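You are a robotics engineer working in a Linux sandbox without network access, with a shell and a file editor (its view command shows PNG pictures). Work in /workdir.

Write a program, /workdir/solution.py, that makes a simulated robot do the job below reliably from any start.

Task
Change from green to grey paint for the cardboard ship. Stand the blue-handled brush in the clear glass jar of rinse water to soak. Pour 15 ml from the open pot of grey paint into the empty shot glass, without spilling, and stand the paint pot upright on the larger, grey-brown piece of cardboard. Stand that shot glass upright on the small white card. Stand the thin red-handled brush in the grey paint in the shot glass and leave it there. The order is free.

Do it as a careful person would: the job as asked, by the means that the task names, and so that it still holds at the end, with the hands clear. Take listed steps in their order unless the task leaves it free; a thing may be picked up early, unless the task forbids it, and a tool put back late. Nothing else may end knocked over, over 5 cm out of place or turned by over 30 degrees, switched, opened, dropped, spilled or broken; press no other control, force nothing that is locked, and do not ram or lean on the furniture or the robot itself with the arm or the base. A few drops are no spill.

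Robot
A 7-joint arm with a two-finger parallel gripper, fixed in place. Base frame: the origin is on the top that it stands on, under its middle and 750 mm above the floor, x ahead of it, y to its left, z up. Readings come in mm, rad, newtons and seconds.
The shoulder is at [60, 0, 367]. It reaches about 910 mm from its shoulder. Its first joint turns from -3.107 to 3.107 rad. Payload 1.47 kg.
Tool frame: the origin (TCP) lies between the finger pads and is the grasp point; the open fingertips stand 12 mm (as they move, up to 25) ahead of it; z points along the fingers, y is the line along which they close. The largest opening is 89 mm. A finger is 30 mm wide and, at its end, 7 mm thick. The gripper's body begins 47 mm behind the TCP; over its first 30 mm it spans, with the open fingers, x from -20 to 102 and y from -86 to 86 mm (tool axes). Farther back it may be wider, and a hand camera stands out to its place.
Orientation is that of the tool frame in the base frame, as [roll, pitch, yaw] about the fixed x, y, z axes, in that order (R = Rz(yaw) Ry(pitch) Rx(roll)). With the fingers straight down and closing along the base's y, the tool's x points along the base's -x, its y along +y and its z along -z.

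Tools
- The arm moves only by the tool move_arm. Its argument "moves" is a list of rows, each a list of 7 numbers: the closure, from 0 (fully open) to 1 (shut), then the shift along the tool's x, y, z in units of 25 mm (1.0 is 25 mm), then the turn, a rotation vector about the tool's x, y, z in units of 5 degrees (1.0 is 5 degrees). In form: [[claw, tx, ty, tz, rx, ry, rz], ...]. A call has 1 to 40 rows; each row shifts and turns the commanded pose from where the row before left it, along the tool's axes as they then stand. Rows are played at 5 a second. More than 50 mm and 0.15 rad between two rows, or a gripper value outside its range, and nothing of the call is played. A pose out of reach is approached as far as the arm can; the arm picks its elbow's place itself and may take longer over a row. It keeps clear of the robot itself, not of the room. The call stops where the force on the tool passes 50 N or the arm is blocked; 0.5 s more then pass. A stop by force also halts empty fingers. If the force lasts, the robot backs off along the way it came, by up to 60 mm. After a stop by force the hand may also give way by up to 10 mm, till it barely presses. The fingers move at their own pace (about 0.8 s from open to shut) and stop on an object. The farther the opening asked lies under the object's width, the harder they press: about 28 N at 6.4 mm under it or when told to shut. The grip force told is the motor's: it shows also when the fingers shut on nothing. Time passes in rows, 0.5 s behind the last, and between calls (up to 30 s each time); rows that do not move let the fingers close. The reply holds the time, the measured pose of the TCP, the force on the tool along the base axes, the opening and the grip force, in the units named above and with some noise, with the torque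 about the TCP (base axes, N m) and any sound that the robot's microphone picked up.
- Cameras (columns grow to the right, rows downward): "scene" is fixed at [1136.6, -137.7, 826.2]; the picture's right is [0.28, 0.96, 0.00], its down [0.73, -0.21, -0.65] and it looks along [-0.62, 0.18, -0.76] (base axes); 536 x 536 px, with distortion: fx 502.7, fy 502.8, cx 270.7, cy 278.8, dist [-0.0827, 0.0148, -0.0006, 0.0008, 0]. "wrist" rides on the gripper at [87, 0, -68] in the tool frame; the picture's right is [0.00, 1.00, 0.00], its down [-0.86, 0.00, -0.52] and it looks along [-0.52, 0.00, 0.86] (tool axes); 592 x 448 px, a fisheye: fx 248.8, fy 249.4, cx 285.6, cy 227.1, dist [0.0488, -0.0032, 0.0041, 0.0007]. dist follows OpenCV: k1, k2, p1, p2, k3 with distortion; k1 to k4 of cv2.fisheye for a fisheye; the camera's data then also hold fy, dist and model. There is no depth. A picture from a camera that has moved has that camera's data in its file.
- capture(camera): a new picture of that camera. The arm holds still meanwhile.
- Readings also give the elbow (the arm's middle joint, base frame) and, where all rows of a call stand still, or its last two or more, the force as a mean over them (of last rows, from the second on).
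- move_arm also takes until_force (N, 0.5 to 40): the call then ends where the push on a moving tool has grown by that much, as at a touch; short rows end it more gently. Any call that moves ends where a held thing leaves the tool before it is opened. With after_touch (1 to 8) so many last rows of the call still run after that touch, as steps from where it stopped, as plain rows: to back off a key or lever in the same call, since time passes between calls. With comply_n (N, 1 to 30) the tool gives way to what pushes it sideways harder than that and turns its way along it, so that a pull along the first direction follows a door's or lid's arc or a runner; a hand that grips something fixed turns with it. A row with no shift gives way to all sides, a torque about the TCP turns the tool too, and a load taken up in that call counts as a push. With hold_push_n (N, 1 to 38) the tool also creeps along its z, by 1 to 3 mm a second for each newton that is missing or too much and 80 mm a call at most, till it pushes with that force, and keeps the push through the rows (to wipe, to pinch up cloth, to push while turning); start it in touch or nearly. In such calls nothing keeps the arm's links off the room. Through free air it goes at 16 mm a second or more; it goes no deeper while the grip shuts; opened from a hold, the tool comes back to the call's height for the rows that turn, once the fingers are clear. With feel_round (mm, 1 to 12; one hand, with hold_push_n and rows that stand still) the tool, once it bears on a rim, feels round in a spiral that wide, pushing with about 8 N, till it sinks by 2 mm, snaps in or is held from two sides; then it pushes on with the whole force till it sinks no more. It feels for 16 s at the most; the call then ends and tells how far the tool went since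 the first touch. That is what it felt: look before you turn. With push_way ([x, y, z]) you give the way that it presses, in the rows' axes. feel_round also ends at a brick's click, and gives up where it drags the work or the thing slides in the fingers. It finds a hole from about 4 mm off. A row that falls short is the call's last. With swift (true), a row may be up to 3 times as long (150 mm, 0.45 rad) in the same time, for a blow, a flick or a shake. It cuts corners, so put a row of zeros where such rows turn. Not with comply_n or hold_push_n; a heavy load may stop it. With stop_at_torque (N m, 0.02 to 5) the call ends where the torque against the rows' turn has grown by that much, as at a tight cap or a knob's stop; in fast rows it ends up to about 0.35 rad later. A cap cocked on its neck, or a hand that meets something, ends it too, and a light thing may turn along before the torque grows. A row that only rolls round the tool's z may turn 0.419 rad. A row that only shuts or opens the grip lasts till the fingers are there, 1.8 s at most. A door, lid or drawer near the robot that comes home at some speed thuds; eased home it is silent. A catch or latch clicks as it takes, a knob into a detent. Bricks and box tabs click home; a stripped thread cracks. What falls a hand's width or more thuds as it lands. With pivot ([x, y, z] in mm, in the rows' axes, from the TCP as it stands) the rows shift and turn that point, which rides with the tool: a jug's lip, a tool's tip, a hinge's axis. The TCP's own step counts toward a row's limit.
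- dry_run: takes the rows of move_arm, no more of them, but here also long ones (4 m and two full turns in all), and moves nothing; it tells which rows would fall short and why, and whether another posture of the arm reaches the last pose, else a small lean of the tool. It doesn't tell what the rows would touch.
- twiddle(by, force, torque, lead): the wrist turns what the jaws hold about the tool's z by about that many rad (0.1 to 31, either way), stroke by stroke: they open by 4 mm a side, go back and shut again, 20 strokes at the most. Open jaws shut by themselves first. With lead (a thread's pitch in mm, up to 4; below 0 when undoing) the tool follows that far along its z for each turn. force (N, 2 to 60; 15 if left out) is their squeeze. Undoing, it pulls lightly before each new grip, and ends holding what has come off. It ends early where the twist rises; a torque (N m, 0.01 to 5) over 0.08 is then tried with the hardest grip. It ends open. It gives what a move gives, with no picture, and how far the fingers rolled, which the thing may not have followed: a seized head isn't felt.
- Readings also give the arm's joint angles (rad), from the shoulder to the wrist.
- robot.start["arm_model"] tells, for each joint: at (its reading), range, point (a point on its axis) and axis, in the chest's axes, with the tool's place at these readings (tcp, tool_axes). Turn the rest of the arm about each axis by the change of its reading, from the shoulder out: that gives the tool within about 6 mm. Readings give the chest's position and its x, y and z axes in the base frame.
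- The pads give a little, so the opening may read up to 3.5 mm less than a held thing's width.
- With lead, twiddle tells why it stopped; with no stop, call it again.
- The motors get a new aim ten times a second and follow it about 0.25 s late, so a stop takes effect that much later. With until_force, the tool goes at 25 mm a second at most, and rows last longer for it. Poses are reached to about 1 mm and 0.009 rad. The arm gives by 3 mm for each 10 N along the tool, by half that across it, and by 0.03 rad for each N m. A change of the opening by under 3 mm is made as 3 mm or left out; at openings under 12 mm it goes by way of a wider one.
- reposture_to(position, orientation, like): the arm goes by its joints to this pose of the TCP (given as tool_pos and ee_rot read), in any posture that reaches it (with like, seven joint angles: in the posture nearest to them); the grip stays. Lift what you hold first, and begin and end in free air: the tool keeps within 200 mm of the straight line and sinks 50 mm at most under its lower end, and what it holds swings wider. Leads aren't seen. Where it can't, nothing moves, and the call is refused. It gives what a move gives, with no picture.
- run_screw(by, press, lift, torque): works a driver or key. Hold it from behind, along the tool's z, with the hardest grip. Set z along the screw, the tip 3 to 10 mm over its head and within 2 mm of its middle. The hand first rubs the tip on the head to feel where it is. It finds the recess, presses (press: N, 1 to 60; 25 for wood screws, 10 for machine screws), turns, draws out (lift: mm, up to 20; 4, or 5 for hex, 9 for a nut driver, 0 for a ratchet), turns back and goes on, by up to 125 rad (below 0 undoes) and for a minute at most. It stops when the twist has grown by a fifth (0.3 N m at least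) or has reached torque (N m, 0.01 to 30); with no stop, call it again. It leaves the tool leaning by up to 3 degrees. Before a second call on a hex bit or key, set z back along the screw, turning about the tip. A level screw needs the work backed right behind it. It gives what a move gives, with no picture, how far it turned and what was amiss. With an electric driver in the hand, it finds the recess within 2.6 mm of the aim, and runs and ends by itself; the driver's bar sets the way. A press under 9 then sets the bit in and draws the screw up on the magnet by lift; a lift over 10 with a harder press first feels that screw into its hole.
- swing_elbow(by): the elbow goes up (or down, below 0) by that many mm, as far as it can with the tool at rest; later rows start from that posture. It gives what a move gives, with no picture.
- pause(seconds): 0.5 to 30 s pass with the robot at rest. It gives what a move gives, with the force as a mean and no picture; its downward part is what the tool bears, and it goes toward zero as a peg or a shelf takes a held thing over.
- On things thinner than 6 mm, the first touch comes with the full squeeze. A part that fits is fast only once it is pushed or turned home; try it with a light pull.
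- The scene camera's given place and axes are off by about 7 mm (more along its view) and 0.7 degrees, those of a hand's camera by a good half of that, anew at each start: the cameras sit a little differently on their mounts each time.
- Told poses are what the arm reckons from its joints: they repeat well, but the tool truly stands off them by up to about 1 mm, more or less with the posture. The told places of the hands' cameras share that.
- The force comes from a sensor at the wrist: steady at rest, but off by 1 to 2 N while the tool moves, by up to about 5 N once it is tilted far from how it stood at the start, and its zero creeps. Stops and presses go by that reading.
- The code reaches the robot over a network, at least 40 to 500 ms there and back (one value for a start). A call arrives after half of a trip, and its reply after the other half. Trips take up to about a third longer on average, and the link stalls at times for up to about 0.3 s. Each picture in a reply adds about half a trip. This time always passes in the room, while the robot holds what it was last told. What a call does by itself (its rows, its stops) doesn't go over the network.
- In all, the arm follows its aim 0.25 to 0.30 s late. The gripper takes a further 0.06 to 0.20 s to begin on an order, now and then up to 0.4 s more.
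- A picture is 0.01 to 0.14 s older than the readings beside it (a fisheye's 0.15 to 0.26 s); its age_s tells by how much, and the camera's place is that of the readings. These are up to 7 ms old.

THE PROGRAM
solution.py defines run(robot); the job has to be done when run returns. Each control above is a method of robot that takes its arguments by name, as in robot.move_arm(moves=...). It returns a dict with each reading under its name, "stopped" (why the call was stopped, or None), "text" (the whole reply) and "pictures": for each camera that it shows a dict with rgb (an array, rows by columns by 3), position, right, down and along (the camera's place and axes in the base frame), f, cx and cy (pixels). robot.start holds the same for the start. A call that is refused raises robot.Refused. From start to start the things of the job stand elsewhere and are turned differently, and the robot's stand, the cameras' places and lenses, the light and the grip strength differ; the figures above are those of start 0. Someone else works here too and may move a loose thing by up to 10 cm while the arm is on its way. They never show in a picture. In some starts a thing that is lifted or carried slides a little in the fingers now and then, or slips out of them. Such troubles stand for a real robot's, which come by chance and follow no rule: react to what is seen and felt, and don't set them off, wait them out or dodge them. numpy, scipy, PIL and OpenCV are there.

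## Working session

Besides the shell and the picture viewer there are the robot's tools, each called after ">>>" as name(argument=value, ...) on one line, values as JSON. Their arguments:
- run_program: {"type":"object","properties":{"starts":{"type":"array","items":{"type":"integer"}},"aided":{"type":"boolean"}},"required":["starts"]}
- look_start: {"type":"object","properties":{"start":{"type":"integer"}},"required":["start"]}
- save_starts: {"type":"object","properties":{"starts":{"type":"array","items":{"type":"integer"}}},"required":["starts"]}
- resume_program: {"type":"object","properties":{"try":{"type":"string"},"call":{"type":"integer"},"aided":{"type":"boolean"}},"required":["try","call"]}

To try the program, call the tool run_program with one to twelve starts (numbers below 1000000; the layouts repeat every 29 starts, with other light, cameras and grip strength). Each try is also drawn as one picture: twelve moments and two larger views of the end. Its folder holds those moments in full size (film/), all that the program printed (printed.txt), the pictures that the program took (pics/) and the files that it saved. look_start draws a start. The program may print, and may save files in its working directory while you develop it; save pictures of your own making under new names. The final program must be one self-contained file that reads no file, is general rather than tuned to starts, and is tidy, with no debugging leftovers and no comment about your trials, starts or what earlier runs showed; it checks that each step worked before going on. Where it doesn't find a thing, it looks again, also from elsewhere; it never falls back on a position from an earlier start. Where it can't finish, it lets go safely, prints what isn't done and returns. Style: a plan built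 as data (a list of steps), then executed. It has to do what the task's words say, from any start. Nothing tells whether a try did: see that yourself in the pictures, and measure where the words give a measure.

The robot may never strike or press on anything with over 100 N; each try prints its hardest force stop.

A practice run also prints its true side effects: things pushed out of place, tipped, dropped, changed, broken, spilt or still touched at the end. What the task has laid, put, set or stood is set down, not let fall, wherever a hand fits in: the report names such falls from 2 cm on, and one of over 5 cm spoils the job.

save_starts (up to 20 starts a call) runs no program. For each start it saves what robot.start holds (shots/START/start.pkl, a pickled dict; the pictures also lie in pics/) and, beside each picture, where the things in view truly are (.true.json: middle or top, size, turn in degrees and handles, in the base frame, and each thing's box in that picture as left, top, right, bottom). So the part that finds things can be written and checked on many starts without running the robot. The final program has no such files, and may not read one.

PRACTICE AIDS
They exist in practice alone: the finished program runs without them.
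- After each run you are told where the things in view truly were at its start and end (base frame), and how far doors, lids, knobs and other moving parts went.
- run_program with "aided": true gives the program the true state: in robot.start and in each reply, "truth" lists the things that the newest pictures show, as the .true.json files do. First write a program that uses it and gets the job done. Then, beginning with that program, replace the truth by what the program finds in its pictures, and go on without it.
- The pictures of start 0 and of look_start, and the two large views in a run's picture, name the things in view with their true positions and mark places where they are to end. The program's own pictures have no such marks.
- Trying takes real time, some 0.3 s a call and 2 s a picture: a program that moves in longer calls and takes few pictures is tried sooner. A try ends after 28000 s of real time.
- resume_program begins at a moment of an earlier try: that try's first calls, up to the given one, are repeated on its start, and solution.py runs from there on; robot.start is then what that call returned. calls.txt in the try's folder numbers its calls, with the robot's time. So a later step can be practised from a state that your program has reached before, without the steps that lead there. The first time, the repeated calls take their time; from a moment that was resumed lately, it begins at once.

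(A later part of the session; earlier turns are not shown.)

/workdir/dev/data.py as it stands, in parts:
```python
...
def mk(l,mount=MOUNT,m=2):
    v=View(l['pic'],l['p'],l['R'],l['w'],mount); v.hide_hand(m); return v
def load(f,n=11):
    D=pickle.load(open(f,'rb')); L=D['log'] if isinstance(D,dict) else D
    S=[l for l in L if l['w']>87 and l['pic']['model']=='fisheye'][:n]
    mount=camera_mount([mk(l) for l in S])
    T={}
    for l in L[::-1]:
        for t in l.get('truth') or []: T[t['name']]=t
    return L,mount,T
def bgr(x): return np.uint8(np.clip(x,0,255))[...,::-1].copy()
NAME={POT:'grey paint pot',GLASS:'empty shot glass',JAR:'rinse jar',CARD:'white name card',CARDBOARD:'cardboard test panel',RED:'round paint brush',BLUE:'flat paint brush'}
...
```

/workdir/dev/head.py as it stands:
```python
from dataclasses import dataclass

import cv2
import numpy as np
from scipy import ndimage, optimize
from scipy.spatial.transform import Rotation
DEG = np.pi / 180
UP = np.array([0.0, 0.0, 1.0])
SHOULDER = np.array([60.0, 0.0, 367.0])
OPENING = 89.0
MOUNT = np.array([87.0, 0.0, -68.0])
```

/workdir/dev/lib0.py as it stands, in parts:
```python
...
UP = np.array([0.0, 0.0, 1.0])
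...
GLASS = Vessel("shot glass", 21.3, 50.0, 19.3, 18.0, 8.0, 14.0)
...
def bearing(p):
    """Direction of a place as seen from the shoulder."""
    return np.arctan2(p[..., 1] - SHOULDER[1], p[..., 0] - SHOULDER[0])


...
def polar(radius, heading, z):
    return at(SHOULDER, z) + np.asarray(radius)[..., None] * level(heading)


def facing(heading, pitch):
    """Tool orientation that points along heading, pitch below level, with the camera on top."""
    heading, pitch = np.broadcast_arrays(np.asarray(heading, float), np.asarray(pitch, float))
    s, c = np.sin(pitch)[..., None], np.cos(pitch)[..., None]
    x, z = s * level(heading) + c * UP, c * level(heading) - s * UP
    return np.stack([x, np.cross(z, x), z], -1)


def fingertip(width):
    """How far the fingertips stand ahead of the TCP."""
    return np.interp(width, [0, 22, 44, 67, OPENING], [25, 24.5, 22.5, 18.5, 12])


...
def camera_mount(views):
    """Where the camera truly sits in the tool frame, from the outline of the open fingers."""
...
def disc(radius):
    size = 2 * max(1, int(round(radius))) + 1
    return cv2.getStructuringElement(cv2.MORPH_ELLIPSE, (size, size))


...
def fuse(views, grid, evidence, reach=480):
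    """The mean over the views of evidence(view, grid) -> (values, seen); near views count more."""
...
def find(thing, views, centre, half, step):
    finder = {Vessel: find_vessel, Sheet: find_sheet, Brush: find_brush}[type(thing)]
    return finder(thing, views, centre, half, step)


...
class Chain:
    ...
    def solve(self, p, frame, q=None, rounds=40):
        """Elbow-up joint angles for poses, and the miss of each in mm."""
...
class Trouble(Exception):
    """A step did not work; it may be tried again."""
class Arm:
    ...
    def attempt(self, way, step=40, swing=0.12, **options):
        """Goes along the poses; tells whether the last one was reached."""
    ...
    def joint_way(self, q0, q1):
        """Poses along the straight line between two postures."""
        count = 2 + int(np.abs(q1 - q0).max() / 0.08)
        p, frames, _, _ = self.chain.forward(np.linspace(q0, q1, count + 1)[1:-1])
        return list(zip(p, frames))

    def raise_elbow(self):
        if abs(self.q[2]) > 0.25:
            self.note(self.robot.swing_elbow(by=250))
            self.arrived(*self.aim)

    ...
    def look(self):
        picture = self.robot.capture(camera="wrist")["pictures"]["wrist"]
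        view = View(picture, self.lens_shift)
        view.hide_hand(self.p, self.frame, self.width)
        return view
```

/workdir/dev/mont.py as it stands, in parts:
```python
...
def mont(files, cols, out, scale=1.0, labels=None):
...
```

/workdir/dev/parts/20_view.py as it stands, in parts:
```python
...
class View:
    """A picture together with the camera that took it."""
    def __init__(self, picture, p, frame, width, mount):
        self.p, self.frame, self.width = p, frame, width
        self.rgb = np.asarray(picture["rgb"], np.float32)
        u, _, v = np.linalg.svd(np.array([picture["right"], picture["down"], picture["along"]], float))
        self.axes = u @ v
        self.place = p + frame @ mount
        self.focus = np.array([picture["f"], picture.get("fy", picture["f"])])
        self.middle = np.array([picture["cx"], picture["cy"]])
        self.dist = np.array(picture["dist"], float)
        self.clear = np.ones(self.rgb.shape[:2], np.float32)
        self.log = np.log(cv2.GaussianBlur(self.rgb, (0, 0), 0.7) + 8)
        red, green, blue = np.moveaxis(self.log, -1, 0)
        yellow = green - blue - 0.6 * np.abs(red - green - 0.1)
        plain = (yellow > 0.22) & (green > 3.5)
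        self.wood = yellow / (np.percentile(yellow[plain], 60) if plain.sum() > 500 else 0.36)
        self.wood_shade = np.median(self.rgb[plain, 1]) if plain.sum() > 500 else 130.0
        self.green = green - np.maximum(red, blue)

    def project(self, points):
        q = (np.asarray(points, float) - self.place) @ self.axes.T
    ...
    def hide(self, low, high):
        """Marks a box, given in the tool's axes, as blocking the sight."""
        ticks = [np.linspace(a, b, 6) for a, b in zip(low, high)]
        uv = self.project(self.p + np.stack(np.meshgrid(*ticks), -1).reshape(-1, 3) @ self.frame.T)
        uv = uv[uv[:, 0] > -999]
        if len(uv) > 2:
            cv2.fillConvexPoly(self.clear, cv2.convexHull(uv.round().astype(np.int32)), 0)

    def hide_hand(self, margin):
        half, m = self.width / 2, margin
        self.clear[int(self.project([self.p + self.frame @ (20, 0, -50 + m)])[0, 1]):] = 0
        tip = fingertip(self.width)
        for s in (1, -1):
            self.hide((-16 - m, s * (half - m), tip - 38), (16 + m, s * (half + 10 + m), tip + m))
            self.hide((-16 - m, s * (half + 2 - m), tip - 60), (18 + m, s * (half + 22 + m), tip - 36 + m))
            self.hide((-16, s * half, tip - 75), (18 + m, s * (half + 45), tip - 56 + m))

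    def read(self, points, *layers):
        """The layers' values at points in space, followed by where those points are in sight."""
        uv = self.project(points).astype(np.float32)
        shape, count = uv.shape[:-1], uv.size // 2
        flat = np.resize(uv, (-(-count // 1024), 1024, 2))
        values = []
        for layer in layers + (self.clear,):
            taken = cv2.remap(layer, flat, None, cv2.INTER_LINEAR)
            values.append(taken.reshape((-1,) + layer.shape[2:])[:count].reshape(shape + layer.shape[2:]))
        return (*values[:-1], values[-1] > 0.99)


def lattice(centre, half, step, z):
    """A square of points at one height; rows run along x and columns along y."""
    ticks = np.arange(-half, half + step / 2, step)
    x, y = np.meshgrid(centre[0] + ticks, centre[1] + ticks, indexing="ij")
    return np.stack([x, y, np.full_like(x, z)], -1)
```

```bash
cd /workdir; cat dev/parts/30_find.py dev/parts/40_arm.py
```

```text
# ---------------------------------------------------------------- finding things

def disc(radius):
    size = 2 * max(1, int(round(radius))) + 1
    return cv2.getStructuringElement(cv2.MORPH_ELLIPSE, (size, size))


def ring_kernel(radius, step):
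    ticks = step * np.arange(-int(radius / step) - 2, int(radius / step) + 3)
    kernel = np.maximum(0, 1 - np.abs(np.hypot(ticks[:, None], ticks) - radius) / step)
    return (kernel / kernel.sum()).astype(np.float32)


def smear(image, kernel):
    return cv2.filter2D(np.asarray(image, np.float32), -1, kernel, borderType=cv2.BORDER_CONSTANT)


def ramp(value, low, high):
    return np.clip((value - low) / (high - low), 0, 1)


def fuse(views, grid, evidence, reach=480):
    """The mean over the views of evidence(view, grid) -> (values, seen); near views count more."""
    total, weights = np.zeros((2,) + grid.shape[:2], np.float32)
    for view in views:
        distance = np.linalg.norm(grid[..., :2] - view.place[:2], axis=-1)
        near = distance < reach
        if near.sum() < 100:
            continue
        box = ndimage.find_objects(near.astype(np.int8))[0]
        values, seen = evidence(view, grid[box])
        weight = seen * np.maximum(1 - distance[box] / reach, 0)
        total[box] += weight * values
        weights[box] += weight
    return total / np.maximum(weights, 0.08), weights > 0.03


def vessel_evidence(thing, step):
    """Scores places by a thin rim of the vessel's size, bright for the pot and dark for glass, and by what is under it."""
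    def evidence(view, grid):
        shade, seen = view.read(grid + thing.top * UP, view.log[..., 1].copy())
        hat = cv2.MORPH_TOPHAT if thing is POT else cv2.MORPH_BLACKHAT
        line = ramp(cv2.morphologyEx(shade, hat, disc(4.5 / step)), 0.03, 0.22) * seen
        on, inside, outside = (ring_kernel(thing.rim + d, step) for d in (0, -6, 7))
        shown = smear(seen, on)
        rim = smear(line, on) / np.maximum(shown, 0.5) - 0.5 * (smear(line, inside) + smear(line, outside))
        rim = cv2.dilate(rim, disc(1))
        green, wood, _ = view.read(grid + 0.4 * thing.top * UP, view.green, view.wood)
        core = disc(0.45 * thing.radius / step) / disc(0.45 * thing.radius / step).sum()
        if thing is POT:
            body = smear(ramp(wood, 0.6, 0.3) * ramp(green, 0.2, 0.08), core) ** 2
        elif thing is GLASS:
            body = smear(ramp(green, 0.3, 0.15), core) ** 2
        else:
            body = smear(ramp(green, -0.08, 0.06), core)
        return np.maximum(rim, 0) * body, shown > 0.55
    return evidence


def centre_rim(thing, view, centre):
    """The rim's centre from one near picture, to a fraction of a millimetre."""
    sign = 1 if thing is POT else -1
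    around = level(np.arange(0, 360, 6) * DEG)
    shade = view.rgb.mean(2)
    shade = np.log(shade + 25)
    for step, count in ((0.7, 6), (0.15, 5)):
        centres = lattice(centre, step * count, step, thing.top).reshape(-1, 1, 3)
        (on, seen), (inner, _), (outer, clear) = (view.read(centres + (thing.rim + d) * around, shade)
                                                  for d in (0, -2.2, 2.4))
        line = np.minimum(sign * (on - inner), sign * (on - outer) + 0.1)
        centre = centres[np.argmax((np.clip(line, 0, 0.7) * (seen & clear)).mean(1)), 0]
    return at(centre, 0)


def find_vessel(thing, views, centre, half, step):
    grid = lattice(centre, half, step, 0)
    score, _ = fuse(views, grid, vessel_evidence(thing, step))
    best = np.unravel_index(np.argmax(score), score.shape)
    return Sighting(grid[best], 0.0, float(score[best]))


def box_kernel(length, width, heading, step):
    reach = int(np.hypot(length, width) / 2 / step) + 1
    ticks = step * np.arange(-reach, reach + 1)
    along = ticks[:, None] * np.cos(heading) + ticks * np.sin(heading)
    across = ticks * np.cos(heading) - ticks[:, None] * np.sin(heading)
    return np.maximum(np.abs(along) - length / 2, np.abs(across) - width / 2)


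def find_sheet(thing, views, centre, half, step):
    """A rectangle of the sheet's size that is plain and not wood, with wood around it."""
    step = max(step, 3.0)
    grid = lattice(centre, half + thing.length / 2, step, thing.top)

    def woody(view, points):
        wood, seen = view.read(points, view.wood)
        return ramp(wood, 0.15, 0.6), seen

    def papery(view, points):
        log, wood, seen = view.read(points, view.log, view.wood)
        rough = cv2.morphologyEx(log[..., 1], cv2.MORPH_GRADIENT, disc(1))
        pale = log[..., 1] - np.log(view.wood_shade + 8)
        tone = ramp(pale, -0.05, 0.15) if thing is CARD else ramp(pale, 0.45, 0.25) * ramp(pale, -1.3, -0.9)
        return ramp(wood, 0.6, 0.3) * ramp(rough, 0.22, 0.1) * tone, seen

    (wood, seen), (paper, _) = fuse(views, grid, woody), fuse(views, grid, papery)
    best = Sighting(at(centre, 0), 0.0, -1.0)
    for heading in np.arange(0, 180, 5) * DEG:
        outside = box_kernel(thing.length + 24, thing.width + 24, heading, step) + 12
        parts = [part / part.sum() for part in (outside < -4, (outside > -9) & (outside < 0), (outside > 0) & (outside < 9))]
        filled = smear(paper, parts[0]) / np.maximum(smear(seen, parts[0]), 0.7)
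        border = (smear(wood, parts[2]) / np.maximum(smear(seen, parts[2]), 0.6)
                  - smear(wood, parts[1]) / np.maximum(smear(seen, parts[1]), 0.6))
        score = filled * border
        peak = np.unravel_index(np.argmax(score), score.shape)
        if score[peak] > best.score:
            best = Sighting(at(grid[peak], 0), heading, float(score[peak]))
    return best


def handle_colour(thing, view):
    """1 where a picture has the colour of the brush's handle."""
    log = view.log
    return ramp(log[..., thing.channel] - np.maximum(log[..., 1], log[..., 2 - thing.channel]), 0.25, 0.6)


def find_brush(thing, views, centre, half, step):
    """A thin line of the handle's colour and length, with the head at one end and nothing at the other."""
    grid = lattice(centre, half + thing.length / 2, step, thing.radius)
    colour, seen = fuse(views, grid, lambda view, points: view.read(points, handle_colour(thing, view)))

    def darker(view, points):
        log, wood, sight = view.read(points, view.log, view.wood)
        dark = cv2.morphologyEx(log[..., 1], cv2.MORPH_BLACKHAT, disc(9 / step))
        plain = cv2.morphologyEx(wood, cv2.MORPH_BLACKHAT, disc(9 / step))
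        return np.maximum(ramp(dark, 0.15, 0.45), ramp(plain, 0.15, 0.5)), sight

    head, _ = fuse(views, grid, darker)

    def sample(layer, points):
        return ndimage.map_coordinates(layer, np.moveaxis((points - grid[0, 0])[..., :2] / step, -1, 0), order=1)

    thin = colour - cv2.morphologyEx(colour, cv2.MORPH_OPEN, disc(9 / step))
    labels, _ = ndimage.label(thin > 0.3, np.ones((3, 3)))
    best = Sighting(at(centre, 0), 0.0, 0.0)
    for label in np.flatnonzero(np.bincount(labels.ravel()) * step ** 2 > 100)[1:]:
        points = grid[labels == label]
        for _ in range(3):
            middle = points.mean(0)
            axis = np.linalg.svd(points - middle, full_matrices=False)[2][0]
            offsets = grid - middle
            beside = np.abs(offsets @ np.cross(UP, axis)) < thing.radius + 3
            points = grid[beside & (thin > 0.3) & (np.abs(offsets @ axis) < thing.length - thing.head)]
        for way in (axis, -axis):
            along = np.arange(-thing.length - 20, thing.length + 20, 1.0)
            line = middle + along[:, None] * way
            handle, length = int(thing.length - thing.head), int(thing.length)
            on = sample(seen.astype(np.float32), line)
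            tint, mark = sample(thin, line), sample(head, line) * (1 - sample(colour, line))
            fit = (np.correlate((2 * tint - 0.8) * on, np.r_[-np.ones(10), np.ones(handle), -np.ones(length - handle + 10)])
                   + np.correlate(2 * mark * on, np.r_[-np.ones(10), np.zeros(handle), np.ones(length - handle), -np.ones(10)]))
            first = int(np.argmax(fit))
            score = fit[first] / (1.2 * handle + 2.8 * thing.head + 16)
            if score > best.score and tint[first + 10:first + 10 + handle].mean() > 0.35:
                best = Sighting(at(line[first + 10] + (thing.length - 1) / 2 * way, 0), np.arctan2(way[1], way[0]), score)
    return best


def find(thing, views, centre, half, step):
    finder = {Vessel: find_vessel, Sheet: find_sheet, Brush: find_brush}[type(thing)]
    return finder(thing, views, centre, half, step)


# ---------------------------------------------------------------- the arm

class Chain:
    """The arm's kinematics, for many postures at once."""

    def __init__(self, start):
        model, axes = start["arm_model"], np.array(start["chest axes"], float).T
        origin = np.array(start["chest position"], float)
        self.zero, self.limits = np.array(model["at"]), np.array(model["range"])
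        self.points = np.array(model["point"]) @ axes.T + origin
        self.axes = unit(np.array(model["axis"]) @ axes.T)
        self.cross = np.array([np.cross(np.eye(3), axis) for axis in self.axes])
        self.tcp = axes @ np.array(model["tcp"]) + origin
        self.tool = axes @ np.array(model["tool_axes"]).T

    def forward(self, q):
        """Tool places and orientations, and a point and the direction of each joint's axis."""
        frame, shift = np.tile(np.eye(3), (len(q), 1, 1)), np.zeros((len(q), 3))
        points, axes = [], []
        for point, axis, cross, angle in zip(self.points, self.axes, self.cross, (q - self.zero).T):
            points.append(frame @ point + shift)
            axes.append(frame @ axis)
            angle = angle[:, None, None]
            frame = frame @ (np.eye(3) + np.sin(angle) * cross + (1 - np.cos(angle)) * (cross @ cross))
            shift = points[-1] - frame @ point
        return frame @ self.tcp + shift, frame @ self.tool, np.stack(points, 1), np.stack(axes, 1)

    def solve(self, p, frame, q=None, rounds=40):
        """Elbow-up joint angles for poses, and the miss of each in mm."""
        if q is None:
            wrist = p - 247 * frame[:, :, 2]
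            q = np.tile([0.0, 0.5, 0.0, 1.7, 0.0, 0.8, 0.0], (len(p), 1))
            q[:, 0] = bearing(wrist)
            side = np.cross(UP, level(q[:, 0]))
            q[:, 6] = np.arctan2(-np.sum(side * frame[:, :, 0], 1), -np.sum(side * frame[:, :, 1], 1))
        stiff = np.array([1, 1, 0.02, 1, 1, 1, 1])
        for _ in range(rounds):
            now, now_frame, points, axes = self.forward(q)
            error = np.hstack([(p - now) / 300, turn_between(now_frame, frame)])
            jacobian = np.concatenate([np.cross(axes, now[:, None] - points) / 300, axes], 2)
            weighted = jacobian * stiff[:, None]
            gram = np.swapaxes(jacobian, 1, 2) @ weighted + 4e-4 * np.eye(6)
            change = (weighted @ np.linalg.solve(gram, error[..., None]))[..., 0]
            change *= np.minimum(1, 0.35 / (np.abs(change).max(1, keepdims=True) + 1e-9))
            q = np.clip(q + change, self.limits[:, 0] + 0.06, self.limits[:, 1] - 0.06)
        return q, 300 * np.linalg.norm(error, axis=1)


class Trouble(Exception):
    """A step did not work; it may be tried again."""


class Arm:
    """Moves the tool through poses given in the base frame, and takes pictures."""

    def __init__(self, robot):
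        self.robot, self.chain = robot, Chain(robot.start)
        self.claw, self.lens_shift = 0.0, np.zeros(3)
        self.clear = None
        self.note(robot.start)
        self.aim = self.p, self.frame

    def note(self, reply):
        self.p = np.array(reply["tool_pos"], float)
        self.frame = Rotation.from_euler("xyz", reply["ee_rot"]).as_matrix()
        self.q = np.array(reply["joint angles"], float)
        self.width = reply["gripper_width"]
        self.stopped = reply["stopped"]

    def arrived(self, p, frame):
        """Whether the tool stands at the pose; the next rows start from it if so."""
        there = (not self.stopped and np.linalg.norm(self.p - p) < 3
                 and np.linalg.norm(turn_between(self.frame, frame)) < 0.025)
        self.aim = (p, frame) if there else (self.p, self.frame)
        return there

    def rows(self, way, step, swing):
        """Rows of move_arm that lead straight from pose to pose, and the pose after each."""
        (p, frame), rows, poses = self.aim, [], []
        for goal, goal_frame in way:
            shift, spin = goal - p, turn_between(frame, goal_frame)
            count = int(max(np.linalg.norm(shift) / step, np.linalg.norm(spin) / swing, 0.01) + 0.999)
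            for _ in range(count):
                row = [self.claw, *(shift @ frame / count / 25), *(spin @ frame / count / (5 * DEG))]
                rows.append([float(value) for value in row])
                p, frame = p + shift / count, turn(spin / count) @ frame
                poses.append((p, frame))
        return rows, poses

    def attempt(self, way, step=40, swing=0.12, **options):
        """Goes along the poses; tells whether the last one was reached."""
        rows, poses = self.rows(way, step, swing)
        for first in range(0, len(rows), 40):
            self.note(self.robot.move_arm(moves=rows[first:first + 40], **options))
            if not self.arrived(*poses[min(first + 40, len(rows)) - 1]):
                return False
        return True

    def follow(self, way, step=40, swing=0.12, **options):
        if not self.attempt(way, step, swing, **options):
            raise Trouble(f"the arm stopped short ({self.stopped or 'out of reach'})")

    def go(self, p, frame=None, **options):
        self.follow([(p, self.aim[1] if frame is None else frame)], **options)

    def can_follow(self, way):
        rows, _ = self.rows(way, 1e4, 2.0)
        return "would fall short" not in self.robot.dry_run(moves=rows)

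    def joint_way(self, q0, q1):
        """Poses along the straight line between two postures."""
        count = 2 + int(np.abs(q1 - q0).max() / 0.08)
        p, frames, _, _ = self.chain.forward(np.linspace(q0, q1, count + 1)[1:-1])
        return list(zip(p, frames))

    def raise_elbow(self):
        if abs(self.q[2]) > 0.25:
            self.note(self.robot.swing_elbow(by=250))
            self.arrived(*self.aim)

    def open_to(self, width):
        self.claw = float(np.clip(1 - width / OPENING, 0, 1))
        self.note(self.robot.move_arm(moves=[[self.claw, 0, 0, 0, 0, 0, 0]] * 2))

    def look(self):
        picture = self.robot.capture(camera="wrist")["pictures"]["wrist"]
        view = View(picture, self.lens_shift)
        view.hide_hand(self.p, self.frame, self.width)
        return view
```

```bash
cd /workdir; cat dev/deskdir.py dev/survey_run.py dev/data.py dev/t_find.py dev/cam.py dev/mont.py dev/mklib.sh
```

```text
def desk_sector(views):
    """The bearings between which the far part of the desk lies."""
    bearings = np.arange(-110, 111) * DEG
    ring = polar(np.arange(720, 860, 10.0)[:, None], bearings, 0)
    votes = 0
    for view in views:
        value, seen = view.read(ring, view.wood)
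        votes = votes + (seen & (value > 0.7))
    wood = ndimage.binary_opening((votes >= 2).mean(0) > 0.3, iterations=2)
    return bearings[wood][[0, -1]]
import pickle
View.hide_hand=lambda *a:None
def run(robot):
    arm=Arm(robot); log=[]; views=[]
    def snap(p,F):
        q,e=arm.chain.solve(p[None],F[None])
        if not arm.attempt(arm.joint_way(arm.q,q[0])+[(p,F)],step=49,swing=0.148): print('short',arm.p-p,arm.q,arm.stopped)
        arm.raise_elbow()
        rep=robot.capture(camera='wrist'); pic=rep['pictures']['wrist']; views.append(View(pic))
        log.append(dict(pic=pic,p=arm.p,R=arm.frame,w=arm.width,truth=rep['truth'],q=arm.q))
    side=1 if bearing(arm.p)>0 else -1
    for k,b in enumerate(side*np.array([72,36,0,-36,-72])*DEG):
        snap(polar(380,b,310),facing(b,73*DEG))
    lo,hi=desk_sector(views); print(round(lo/DEG),round(hi/DEG))
    fr=[0.15,0.55,0.95][::side]
    for r,z,pitch,fs in ((540,300,62,fr),(700,300,58,fr[::-1])):
        for f in fs:
            b=lo+f*(hi-lo); snap(polar(r,b,z),facing(b,pitch*DEG))
    pickle.dump(dict(log=log,start=robot.start),open('log.pkl','wb'))
import sys,pickle,glob,json,time; sys.path.insert(0,'/workdir/dev')
from lib0 import *
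from mont import *
np.set_printoptions(precision=2,suppress=True,linewidth=170)
def mk(l,mount=MOUNT,m=2):
    v=View(l['pic'],l['p'],l['R'],l['w'],mount); v.hide_hand(m); return v
def load(f,n=11):
    D=pickle.load(open(f,'rb')); L=D['log'] if isinstance(D,dict) else D
    S=[l for l in L if l['w']>87 and l['pic']['model']=='fisheye'][:n]
    mount=camera_mount([mk(l) for l in S])
    T={}
    for l in L[::-1]:
        for t in l.get('truth') or []: T[t['name']]=t
    return L,mount,T
def bgr(x): return np.uint8(np.clip(x,0,255))[...,::-1].copy()
NAME={POT:'grey paint pot',GLASS:'empty shot glass',JAR:'rinse jar',CARD:'white name card',CARDBOARD:'cardboard test panel',RED:'round paint brush',BLUE:'flat paint brush'}
def err(th,s,t):
    e=np.linalg.norm(s.centre[:2]-t['centre'][:2]); a=0
    if isinstance(th,Brush): a=wrap(s.heading-t['yaw']*DEG)/DEG
    if isinstance(th,Sheet): a=wrap(2*(s.heading-t['yaw']*DEG))/2/DEG
    return e,a
from data import *
for f in sorted(sum([glob.glob(g) for g in sys.argv[1:]],[])):
    L,mount,T=load(f); V=[mk(l,mount) for l in L[:11]]; o=''; t0=time.time()
    b=np.mean([bearing(v.p) for v in V[5:]])
    for th in THINGS:
        s=find(th,V,polar(430,b,0),560,2.0); e,a=err(th,s,T[NAME[th]]); o+=f' {th.name[:5]} {s.score:.2f} {e:4.1f} {a:3.0f}{"!!" if e>8 or abs(a)>8 else "  "}|'
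    print(f[5:16],o,round(time.time()-t0,1))
import numpy as np, cv2, json
class Cam:
    def __init__(s,pic):
        s.rgb=pic['rgb']; s.o=np.array(pic['position'],float)
        M=np.array([pic['right'],pic['down'],pic['along']],float); u,_,v=np.linalg.svd(M); s.M=u@v
        s.f=np.array([pic['f'],pic.get('fy',pic['f'])]); s.c=np.array([pic['cx'],pic['cy']]); s.k=np.array(pic['dist'],float); s.fish=pic['model']=='fisheye'
    def proj(s,P):
        Q=(np.asarray(P,float)-s.o)@s.M.T
        if s.fish:
            r=np.hypot(Q[...,0],Q[...,1])+1e-9; t=np.arctan2(r,Q[...,2]); t2=t*t; k=s.k
            xy=Q[...,:2]*(t*(1+t2*(k[0]+t2*(k[1]+t2*(k[2]+t2*k[3]))))/r)[...,None]
        else:
            x=Q[...,0]/Q[...,2]; y=Q[...,1]/Q[...,2]; r2=x*x+y*y; k1,k2,p1,p2,k3=s.k; g=1+r2*(k1+r2*(k2+r2*k3))
            xy=np.stack([x*g+2*p1*x*y+p2*(r2+2*x*x),y*g+p1*(r2+2*y*y)+2*p2*x*y],-1)
        return xy*s.f+s.c
    def ray(s,uv):
        xy=(np.asarray(uv,float)-s.c)/s.f
        if s.fish:
            rd=np.hypot(xy[...,0],xy[...,1])+1e-9; t=rd.copy(); k=s.k
            for _ in range(12):
                t2=t*t; t=rd/(1+t2*(k[0]+t2*(k[1]+t2*(k[2]+t2*k[3]))))
            d=np.concatenate([xy*(np.sin(t)/rd)[...,None],np.cos(t)[...,None]],-1)
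        else:
            u=cv2.undistortPoints(xy.reshape(-1,1,2),np.eye(3),s.k).reshape(xy.shape); d=np.concatenate([u,np.ones(u.shape[:-1]+(1,))],-1); d/=np.linalg.norm(d,axis=-1,keepdims=True)
        return d@s.M
    def hit(s,uv,z):
        d=s.ray(uv); return s.o+d*((z-s.o[2])/d[...,2])[...,None]
    def warp(s,P):
        uv=s.proj(P).astype(np.float32); return cv2.remap(s.rgb,uv[...,0],uv[...,1],cv2.INTER_CUBIC)
    def plane(s,c,e1,e2,half,res):
        g=np.arange(-half,half+res/2,res); return s.warp(np.array(c)+g[None,:,None]*np.array(e1)+g[:,None,None]*np.array(e2))
def load(f):
    p=json.load(open(f+'.json')); p['rgb']=cv2.imread(f+'.png')[...,::-1].copy(); return Cam(p)
import cv2, numpy as np, sys
def mont(files, cols, out, scale=1.0, labels=None):
    ims=[cv2.imread(f) if isinstance(f,str) else f for f in files]
    ims=[cv2.resize(i,None,fx=scale,fy=scale,interpolation=cv2.INTER_CUBIC if scale>1 else cv2.INTER_AREA) if scale!=1 else i.copy() for i in ims]
    h=max(i.shape[0] for i in ims); w=max(i.shape[1] for i in ims)
    rows=(len(ims)+cols-1)//cols
    M=np.zeros((rows*h,cols*w,3),np.uint8)
    for k,i in enumerate(ims):
        if labels is not None: cv2.putText(i,str(labels[k]),(5,20),0,0.6,(0,0,255),2)
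        M[k//cols*h:k//cols*h+i.shape[0],k%cols*w:k%cols*w+i.shape[1]]=i
    cv2.imwrite(out,M)
def grid(im,half,res):
    im=im[...,::-1].copy()
    for t in range(-half,half+1,5):
        k=int((t+half)/res); L=12 if t%10==0 else 6
        cv2.line(im,(k,im.shape[0]),(k,im.shape[0]-L),(0,0,255),1); cv2.line(im,(0,k),(L,k),(0,0,255),1)
    return im
cd /workdir; cat dev/head.py dev/parts/*.py > dev/lib0.py
```

View /workdir/start0/pics/000_scene.png

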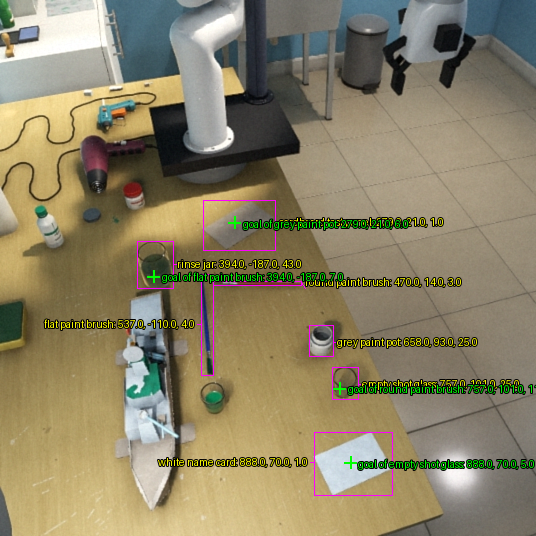

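```bash
cd /workdir; cat shots/0/pics/000_scene.true.json | python3 -c "
import json,sys
d=json.load(sys.stdin)
for t in (d if isinstance(d,list) else d.get('things',d)): print(t)
"; ls view | head -50; ls runs/008_start9
```

```text
{'name': 'flat paint brush', 'centre': [537.0, -110.0, 4.0], 'size': [253.0, 11.0, 8.0], 'yaw': -7.0, 'tilt': 0, 'foot_top_z': [-1.0, 8.0], 'box': [201, 274, 213, 375]}
{'name': 'rinse jar', 'centre': [394.0, -187.0, 43.0], 'size': [64.0, 64.0, 85.0], 'yaw': -66.0, 'tilt': 0, 'foot_top_z': [0.0, 85.0], 'box': [137, 241, 173, 288]}
{'name': 'grey paint pot', 'centre': [658.0, 93.0, 25.0], 'size': [44.0, 44.0, 50.0], 'yaw': -133.0, 'tilt': 0, 'foot_top_z': [0.0, 50.0], 'box': [309, 325, 333, 356]}
{'name': 'empty shot glass', 'centre': [757.0, 101.0, 25.0], 'size': [43.0, 42.0, 50.0], 'yaw': 102.0, 'tilt': 0, 'foot_top_z': [0.0, 50.0], 'box': [332, 367, 358, 399]}
{'name': 'cardboard test panel', 'centre': [279.0, 21.0, 1.0], 'size': [150.0, 90.0, 2.0], 'yaw': 117.0, 'tilt': 0, 'foot_top_z': [0.0, 3.0], 'box': [203, 200, 275, 250]}
{'name': 'white name card', 'centre': [888.0, 70.0, 1.0], 'size': [110.0, 70.0, 2.0], 'yaw': 97.0, 'tilt': 0, 'foot_top_z': [0.0, 2.0], 'box': [314, 432, 392, 495]}
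{'name': 'round paint brush', 'centre': [470.0, 14.0, 3.0], 'size': [188.0, 6.0, 6.0], 'yaw': -108.0, 'tilt': 0, 'foot_top_z': [0.0, 6.0], 'box': [213, 281, 301, 285]}
a.png
m0.png
m12.png
m18.png
m6.png
calls.txt
film
film.png
log.pkl
pics
printed.txt
solution.py
```

```bash
cd /workdir/dev; cat > t9.py <<'E'
from data import *
L,mount,T=load('../runs/008_start9/log.pkl'); V=[mk(l,mount) for l in L[:11]]
b=np.mean([bearing(v.p) for v in V[5:]])
s=find(GLASS,V,polar(430,b,0),560,2.0); print(s,T[NAME[GLASS]])
ims=[]
for c in (s.centre,np.array(T[NAME[GLASS]]['centre'])):
  for v in sorted(V,key=lambda v:np.linalg.norm(v.place[:2]-c[:2]))[:5]:
    g=lattice(c,70,0.6,50); ims.append(bgr(v.read(g,v.rgb)[0]))
mont(ims,5,'../view/a.png')
E
python3 t9.py
```

```text
Sighting(centre=array([ -59.01, -150.44,    0.  ]), heading=0.0, score=0.5967488884925842) {'name': 'empty shot glass', 'centre': [511.0, 5.0, 25.0], 'size': [43.0, 42.0, 50.0], 'yaw': 8.0, 'tilt': 0, 'foot_top_z': [0.0, 50.0]}
```

View /workdir/view/a.png

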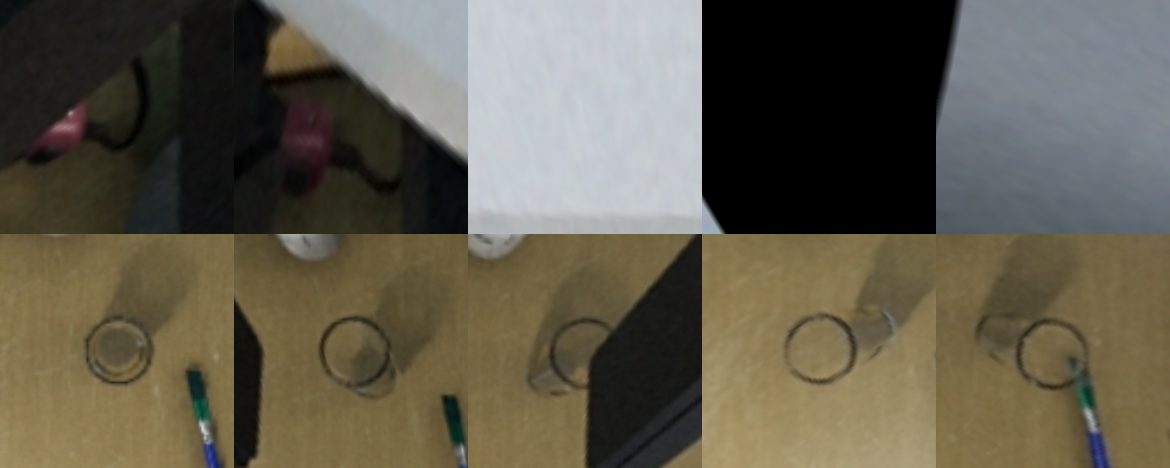

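```bash
cd /workdir/dev; cat > t_carve.py <<'E'
from data import *
def carve(V,centre):
    step=6.0
    grid=lattice(centre,620,step,0)
    bare=[cv2.erode(np.float32((v.wood>0.68)&(v.wood<1.6)),disc(1)) for v in V]
    def free(P):
        f=np.zeros(len(P),bool)
        for v,b in zip(V,bare):
            i=np.flatnonzero(~f)
            if not len(i): break
            val,seen=v.read(P[i],b); f[i]=seen&(val>0.9)
        return f
    wood=free(grid.reshape(-1,3)).reshape(grid.shape[:2])
    w=ndimage.binary_opening(wood,iterations=3); lab,n=ndimage.label(w); w=lab==np.argmax(np.bincount(lab.ravel())[1:])+1
    desk=np.zeros(wood.shape,np.uint8); cv2.fillConvexPoly(desk,cv2.convexHull(np.argwhere(w)[:,::-1].astype(np.int32)),1)
    desk=ndimage.binary_erosion(desk,iterations=1)
    st=desk&~wood; H=np.zeros(wood.shape)
    for z in np.arange(8,260,8.0):
        c=ndimage.binary_dilation(st)&desk if z%16==0 else st
        st=np.zeros_like(c)
        if not c.any(): break
        st[c]=~free(grid[c]+z*UP); H[st]=z
    return grid,H,desk
ims=[]
for f in sorted(sum([glob.glob(g) for g in sys.argv[1:]],[])):
    L,mount,T=load(f); V=[mk(l,mount) for l in L[:11]]
    b=np.mean([bearing(v.p) for v in V[5:]]); t0=time.time()
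    grid,H,desk=carve(V,polar(400,b,0)); print(time.time()-t0)
    g2=lattice(polar(400,b,0),620,2.0,0)
    ortho=np.stack([fuse(V,g2,lambda v,P:v.read(P,v.rgb[...,k].copy()))[0] for k in range(3)],-1)
    h=cv2.applyColorMap(np.uint8(H),cv2.COLORMAP_TURBO); h[~desk]=90
    ims+= [bgr(ortho),cv2.resize(h,ortho.shape[:2],interpolation=cv2.INTER_NEAREST)]
mont(ims,4,'../view/a.png',0.7)
E
python3 t_carve.py '../runs/008_start1/log.pkl' '../runs/008_start9/log.pkl' '../runs/008_start2*/log.pkl'
```

```text
0.23396992683410645
0.2696037292480469
0.2607719898223877
0.2182457447052002
```

View /workdir/view/a.png

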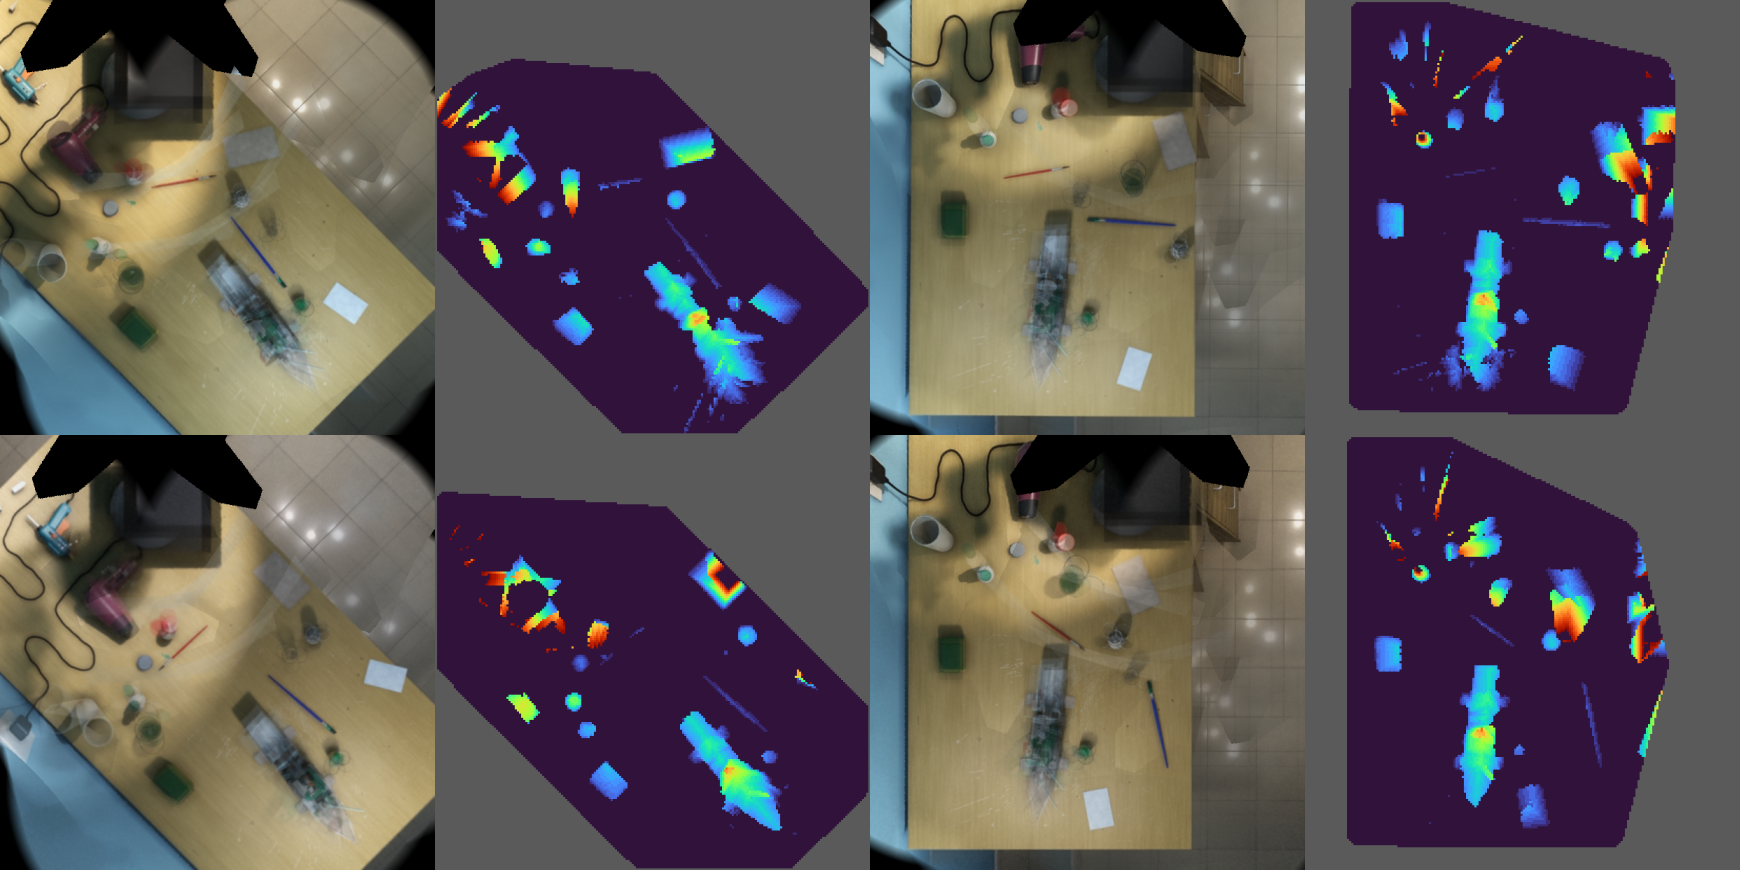

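```bash
cd /workdir/dev; python3 - <<'E'
import re
s=open('parts/20_view.py').read()
s=s.replace("""        self.place = p + frame @ mount
""","")
s=s.replace("""        self.clear = np.ones(self.rgb.shape[:2], np.float32)
""","")
s=s.replace("""        self.green = green - np.maximum(red, blue)
""","""        self.green = green - np.maximum(red, blue)
        self.seat(mount)
""")
a=s.index("    def hide_hand"); b=s.index("    def read")
s=s[:a]+'''    def seat(self, mount):
        """Sets the camera's place on the hand, and masks the hand in the picture."""
        self.place = self.p + self.frame @ mount
        self.clear = np.ones(self.rgb.shape[:2], np.float32)
        self.clear[int(self.project([self.p + self.frame @ (20, 0, -48)])[0, 1]):] = 0
        half, tip = self.width / 2, fingertip(self.width)
        for s in (1, -1):
            self.hide((-17, s * (half - 1), tip - 38), (17, s * (half + 12), tip + 2))
            self.hide((-18, s * half, tip - 60), (20, s * (half + 24), tip - 34))
            self.hide((-16, s * half, tip - 75), (20, s * (half + 45), tip - 54))

'''+s[b:]
open('parts/20_view.py','w').write(s)
s=open('parts/40_arm.py').read()
s=s.replace("self.claw, self.lens_shift = 0.0, np.zeros(3)\n        self.clear = None","self.claw, self.mount = 0.0, MOUNT")
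a=s.index("    def look(self)")
s=s[:a]+'''    def look(self):
        picture = self.robot.capture(camera="wrist")["pictures"]["wrist"]
        return View(picture, self.p, self.frame, self.width, self.mount)


'''
open('parts/40_arm.py','w').write(s)
s=open('data.py').read()
s=s.replace("v=View(l['pic'],l['p'],l['R'],l['w'],mount); v.hide_hand(m); return v","return View(l['pic'],l['p'],l['R'],l['w'],mount)")
open('data.py','w').write(s)
E
cat > parts/45_survey.py <<'E'
def desk_sector(views):
    """The bearings between which the far part of the desk lies."""
    bearings = np.arange(-110, 111) * DEG
    ring = polar(np.arange(720, 860, 10.0)[:, None], bearings, 0)
    votes = sum(seen & (wood > 0.7) for wood, seen in (view.read(ring, view.wood) for view in views))
    wood = ndimage.binary_opening((votes >= 2).mean(0) > 0.3, iterations=2)
    if not wood.any():
        raise Trouble("the desk is not in sight")
    return bearings[wood][[0, -1]]


def survey(arm):
    """Pictures of the whole desk from high above it, and the bearing of its middle."""
    def look_from(radius, heading, pitch):
        p, frame = polar(radius, heading, SURVEY_HEIGHT), facing(heading, pitch * DEG)
        q, _ = arm.chain.solve(p[None], frame[None])
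        arm.attempt(arm.joint_way(arm.q, q[0]) + [(p, frame)])
        arm.raise_elbow()
        return arm.look()

    side = 1 if bearing(arm.p) > 0 else -1
    views = [look_from(380, side * heading * DEG, 73) for heading in (72, 36, 0, -36, -72)]
    low, high = desk_sector(views)
    headings = low + (high - low) * np.array([0.15, 0.55, 0.95])[::side]
    views += [look_from(540, heading, 62) for heading in headings]
    views += [look_from(700, heading, 58) for heading in headings[::-1]]
    arm.mount = camera_mount(views)
    for view in views:
        view.seat(arm.mount)
    return views, headings.mean()


E
cat >> head.py <<'E'
SURVEY_HEIGHT = 305.0
E
sed -i 's/step=40, swing=0.12/step=48, swing=0.14/' parts/40_arm.py
cat > devlog.py <<'E'

# ---- development logging
import pickle, time, sys, traceback
LOG = []; TAG = ['']; TRUTH = {}
def _wrap(robot):
    class W:
        start = robot.start; Refused = robot.Refused; calls = 0
        def __getattr__(s, name):
            f = getattr(robot, name)
            def g(**k):
                r = f(**k); W.calls += 1
                if isinstance(r, dict):
                    if 'tool_pos' in r: W.last = r
                    for t in r.get('truth') or []:
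                        old = TRUTH.get(t['name']); TRUTH[t['name']] = t
                    W.trace.append(dict(n=W.calls, name=name, tag=TAG[0], truth=r.get('truth'), **{a: r.get(a) for a in ('clock','tool_pos','ee_rot','gripper_width','force','stopped','joint angles')}))
                    if r.get('stopped'): print('  [stop]', W.calls, r['stopped'])
                    if name == 'capture':
                        l = W.last
                        LOG.append(dict(pic=list(r['pictures'].values())[0], p=np.array(l['tool_pos'], float), R=Rotation.from_euler('xyz', l['ee_rot']).as_matrix(), w=l['gripper_width'], truth=r.get('truth'), q=l['joint angles'], tag=sys._getframe(2).f_code.co_name + '/' + sys._getframe(3).f_code.co_name, n=W.calls))
                return r
            return g
    W.last = robot.start; W.trace = []
    return W()
_run = run
def run(robot):
    w = _wrap(robot); t0 = time.process_time()
    try: _run(w)
    except Exception: traceback.print_exc(file=sys.stdout)
    print('cpu', round(time.process_time() - t0), 'calls', w.calls, 'pics', len(LOG))
    pickle.dump(dict(log=LOG, start=robot.start, trace=w.trace), open('log.pkl', 'wb'))
E
cat > mk.sh <<'E'
cd /workdir; cat dev/head.py dev/parts/*.py > dev/lib0.py; cat dev/lib0.py $1 dev/devlog.py > solution.py
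E
printf 'def run(robot):\n    survey(Arm(robot))\n' > r_survey.py; sh mk.sh dev/r_survey.py; df -h /workdir | tail -1; du -sh ../runs
```

```text
/dev/vda        252G  1.7G   80G   3% /
263M	../runs
```

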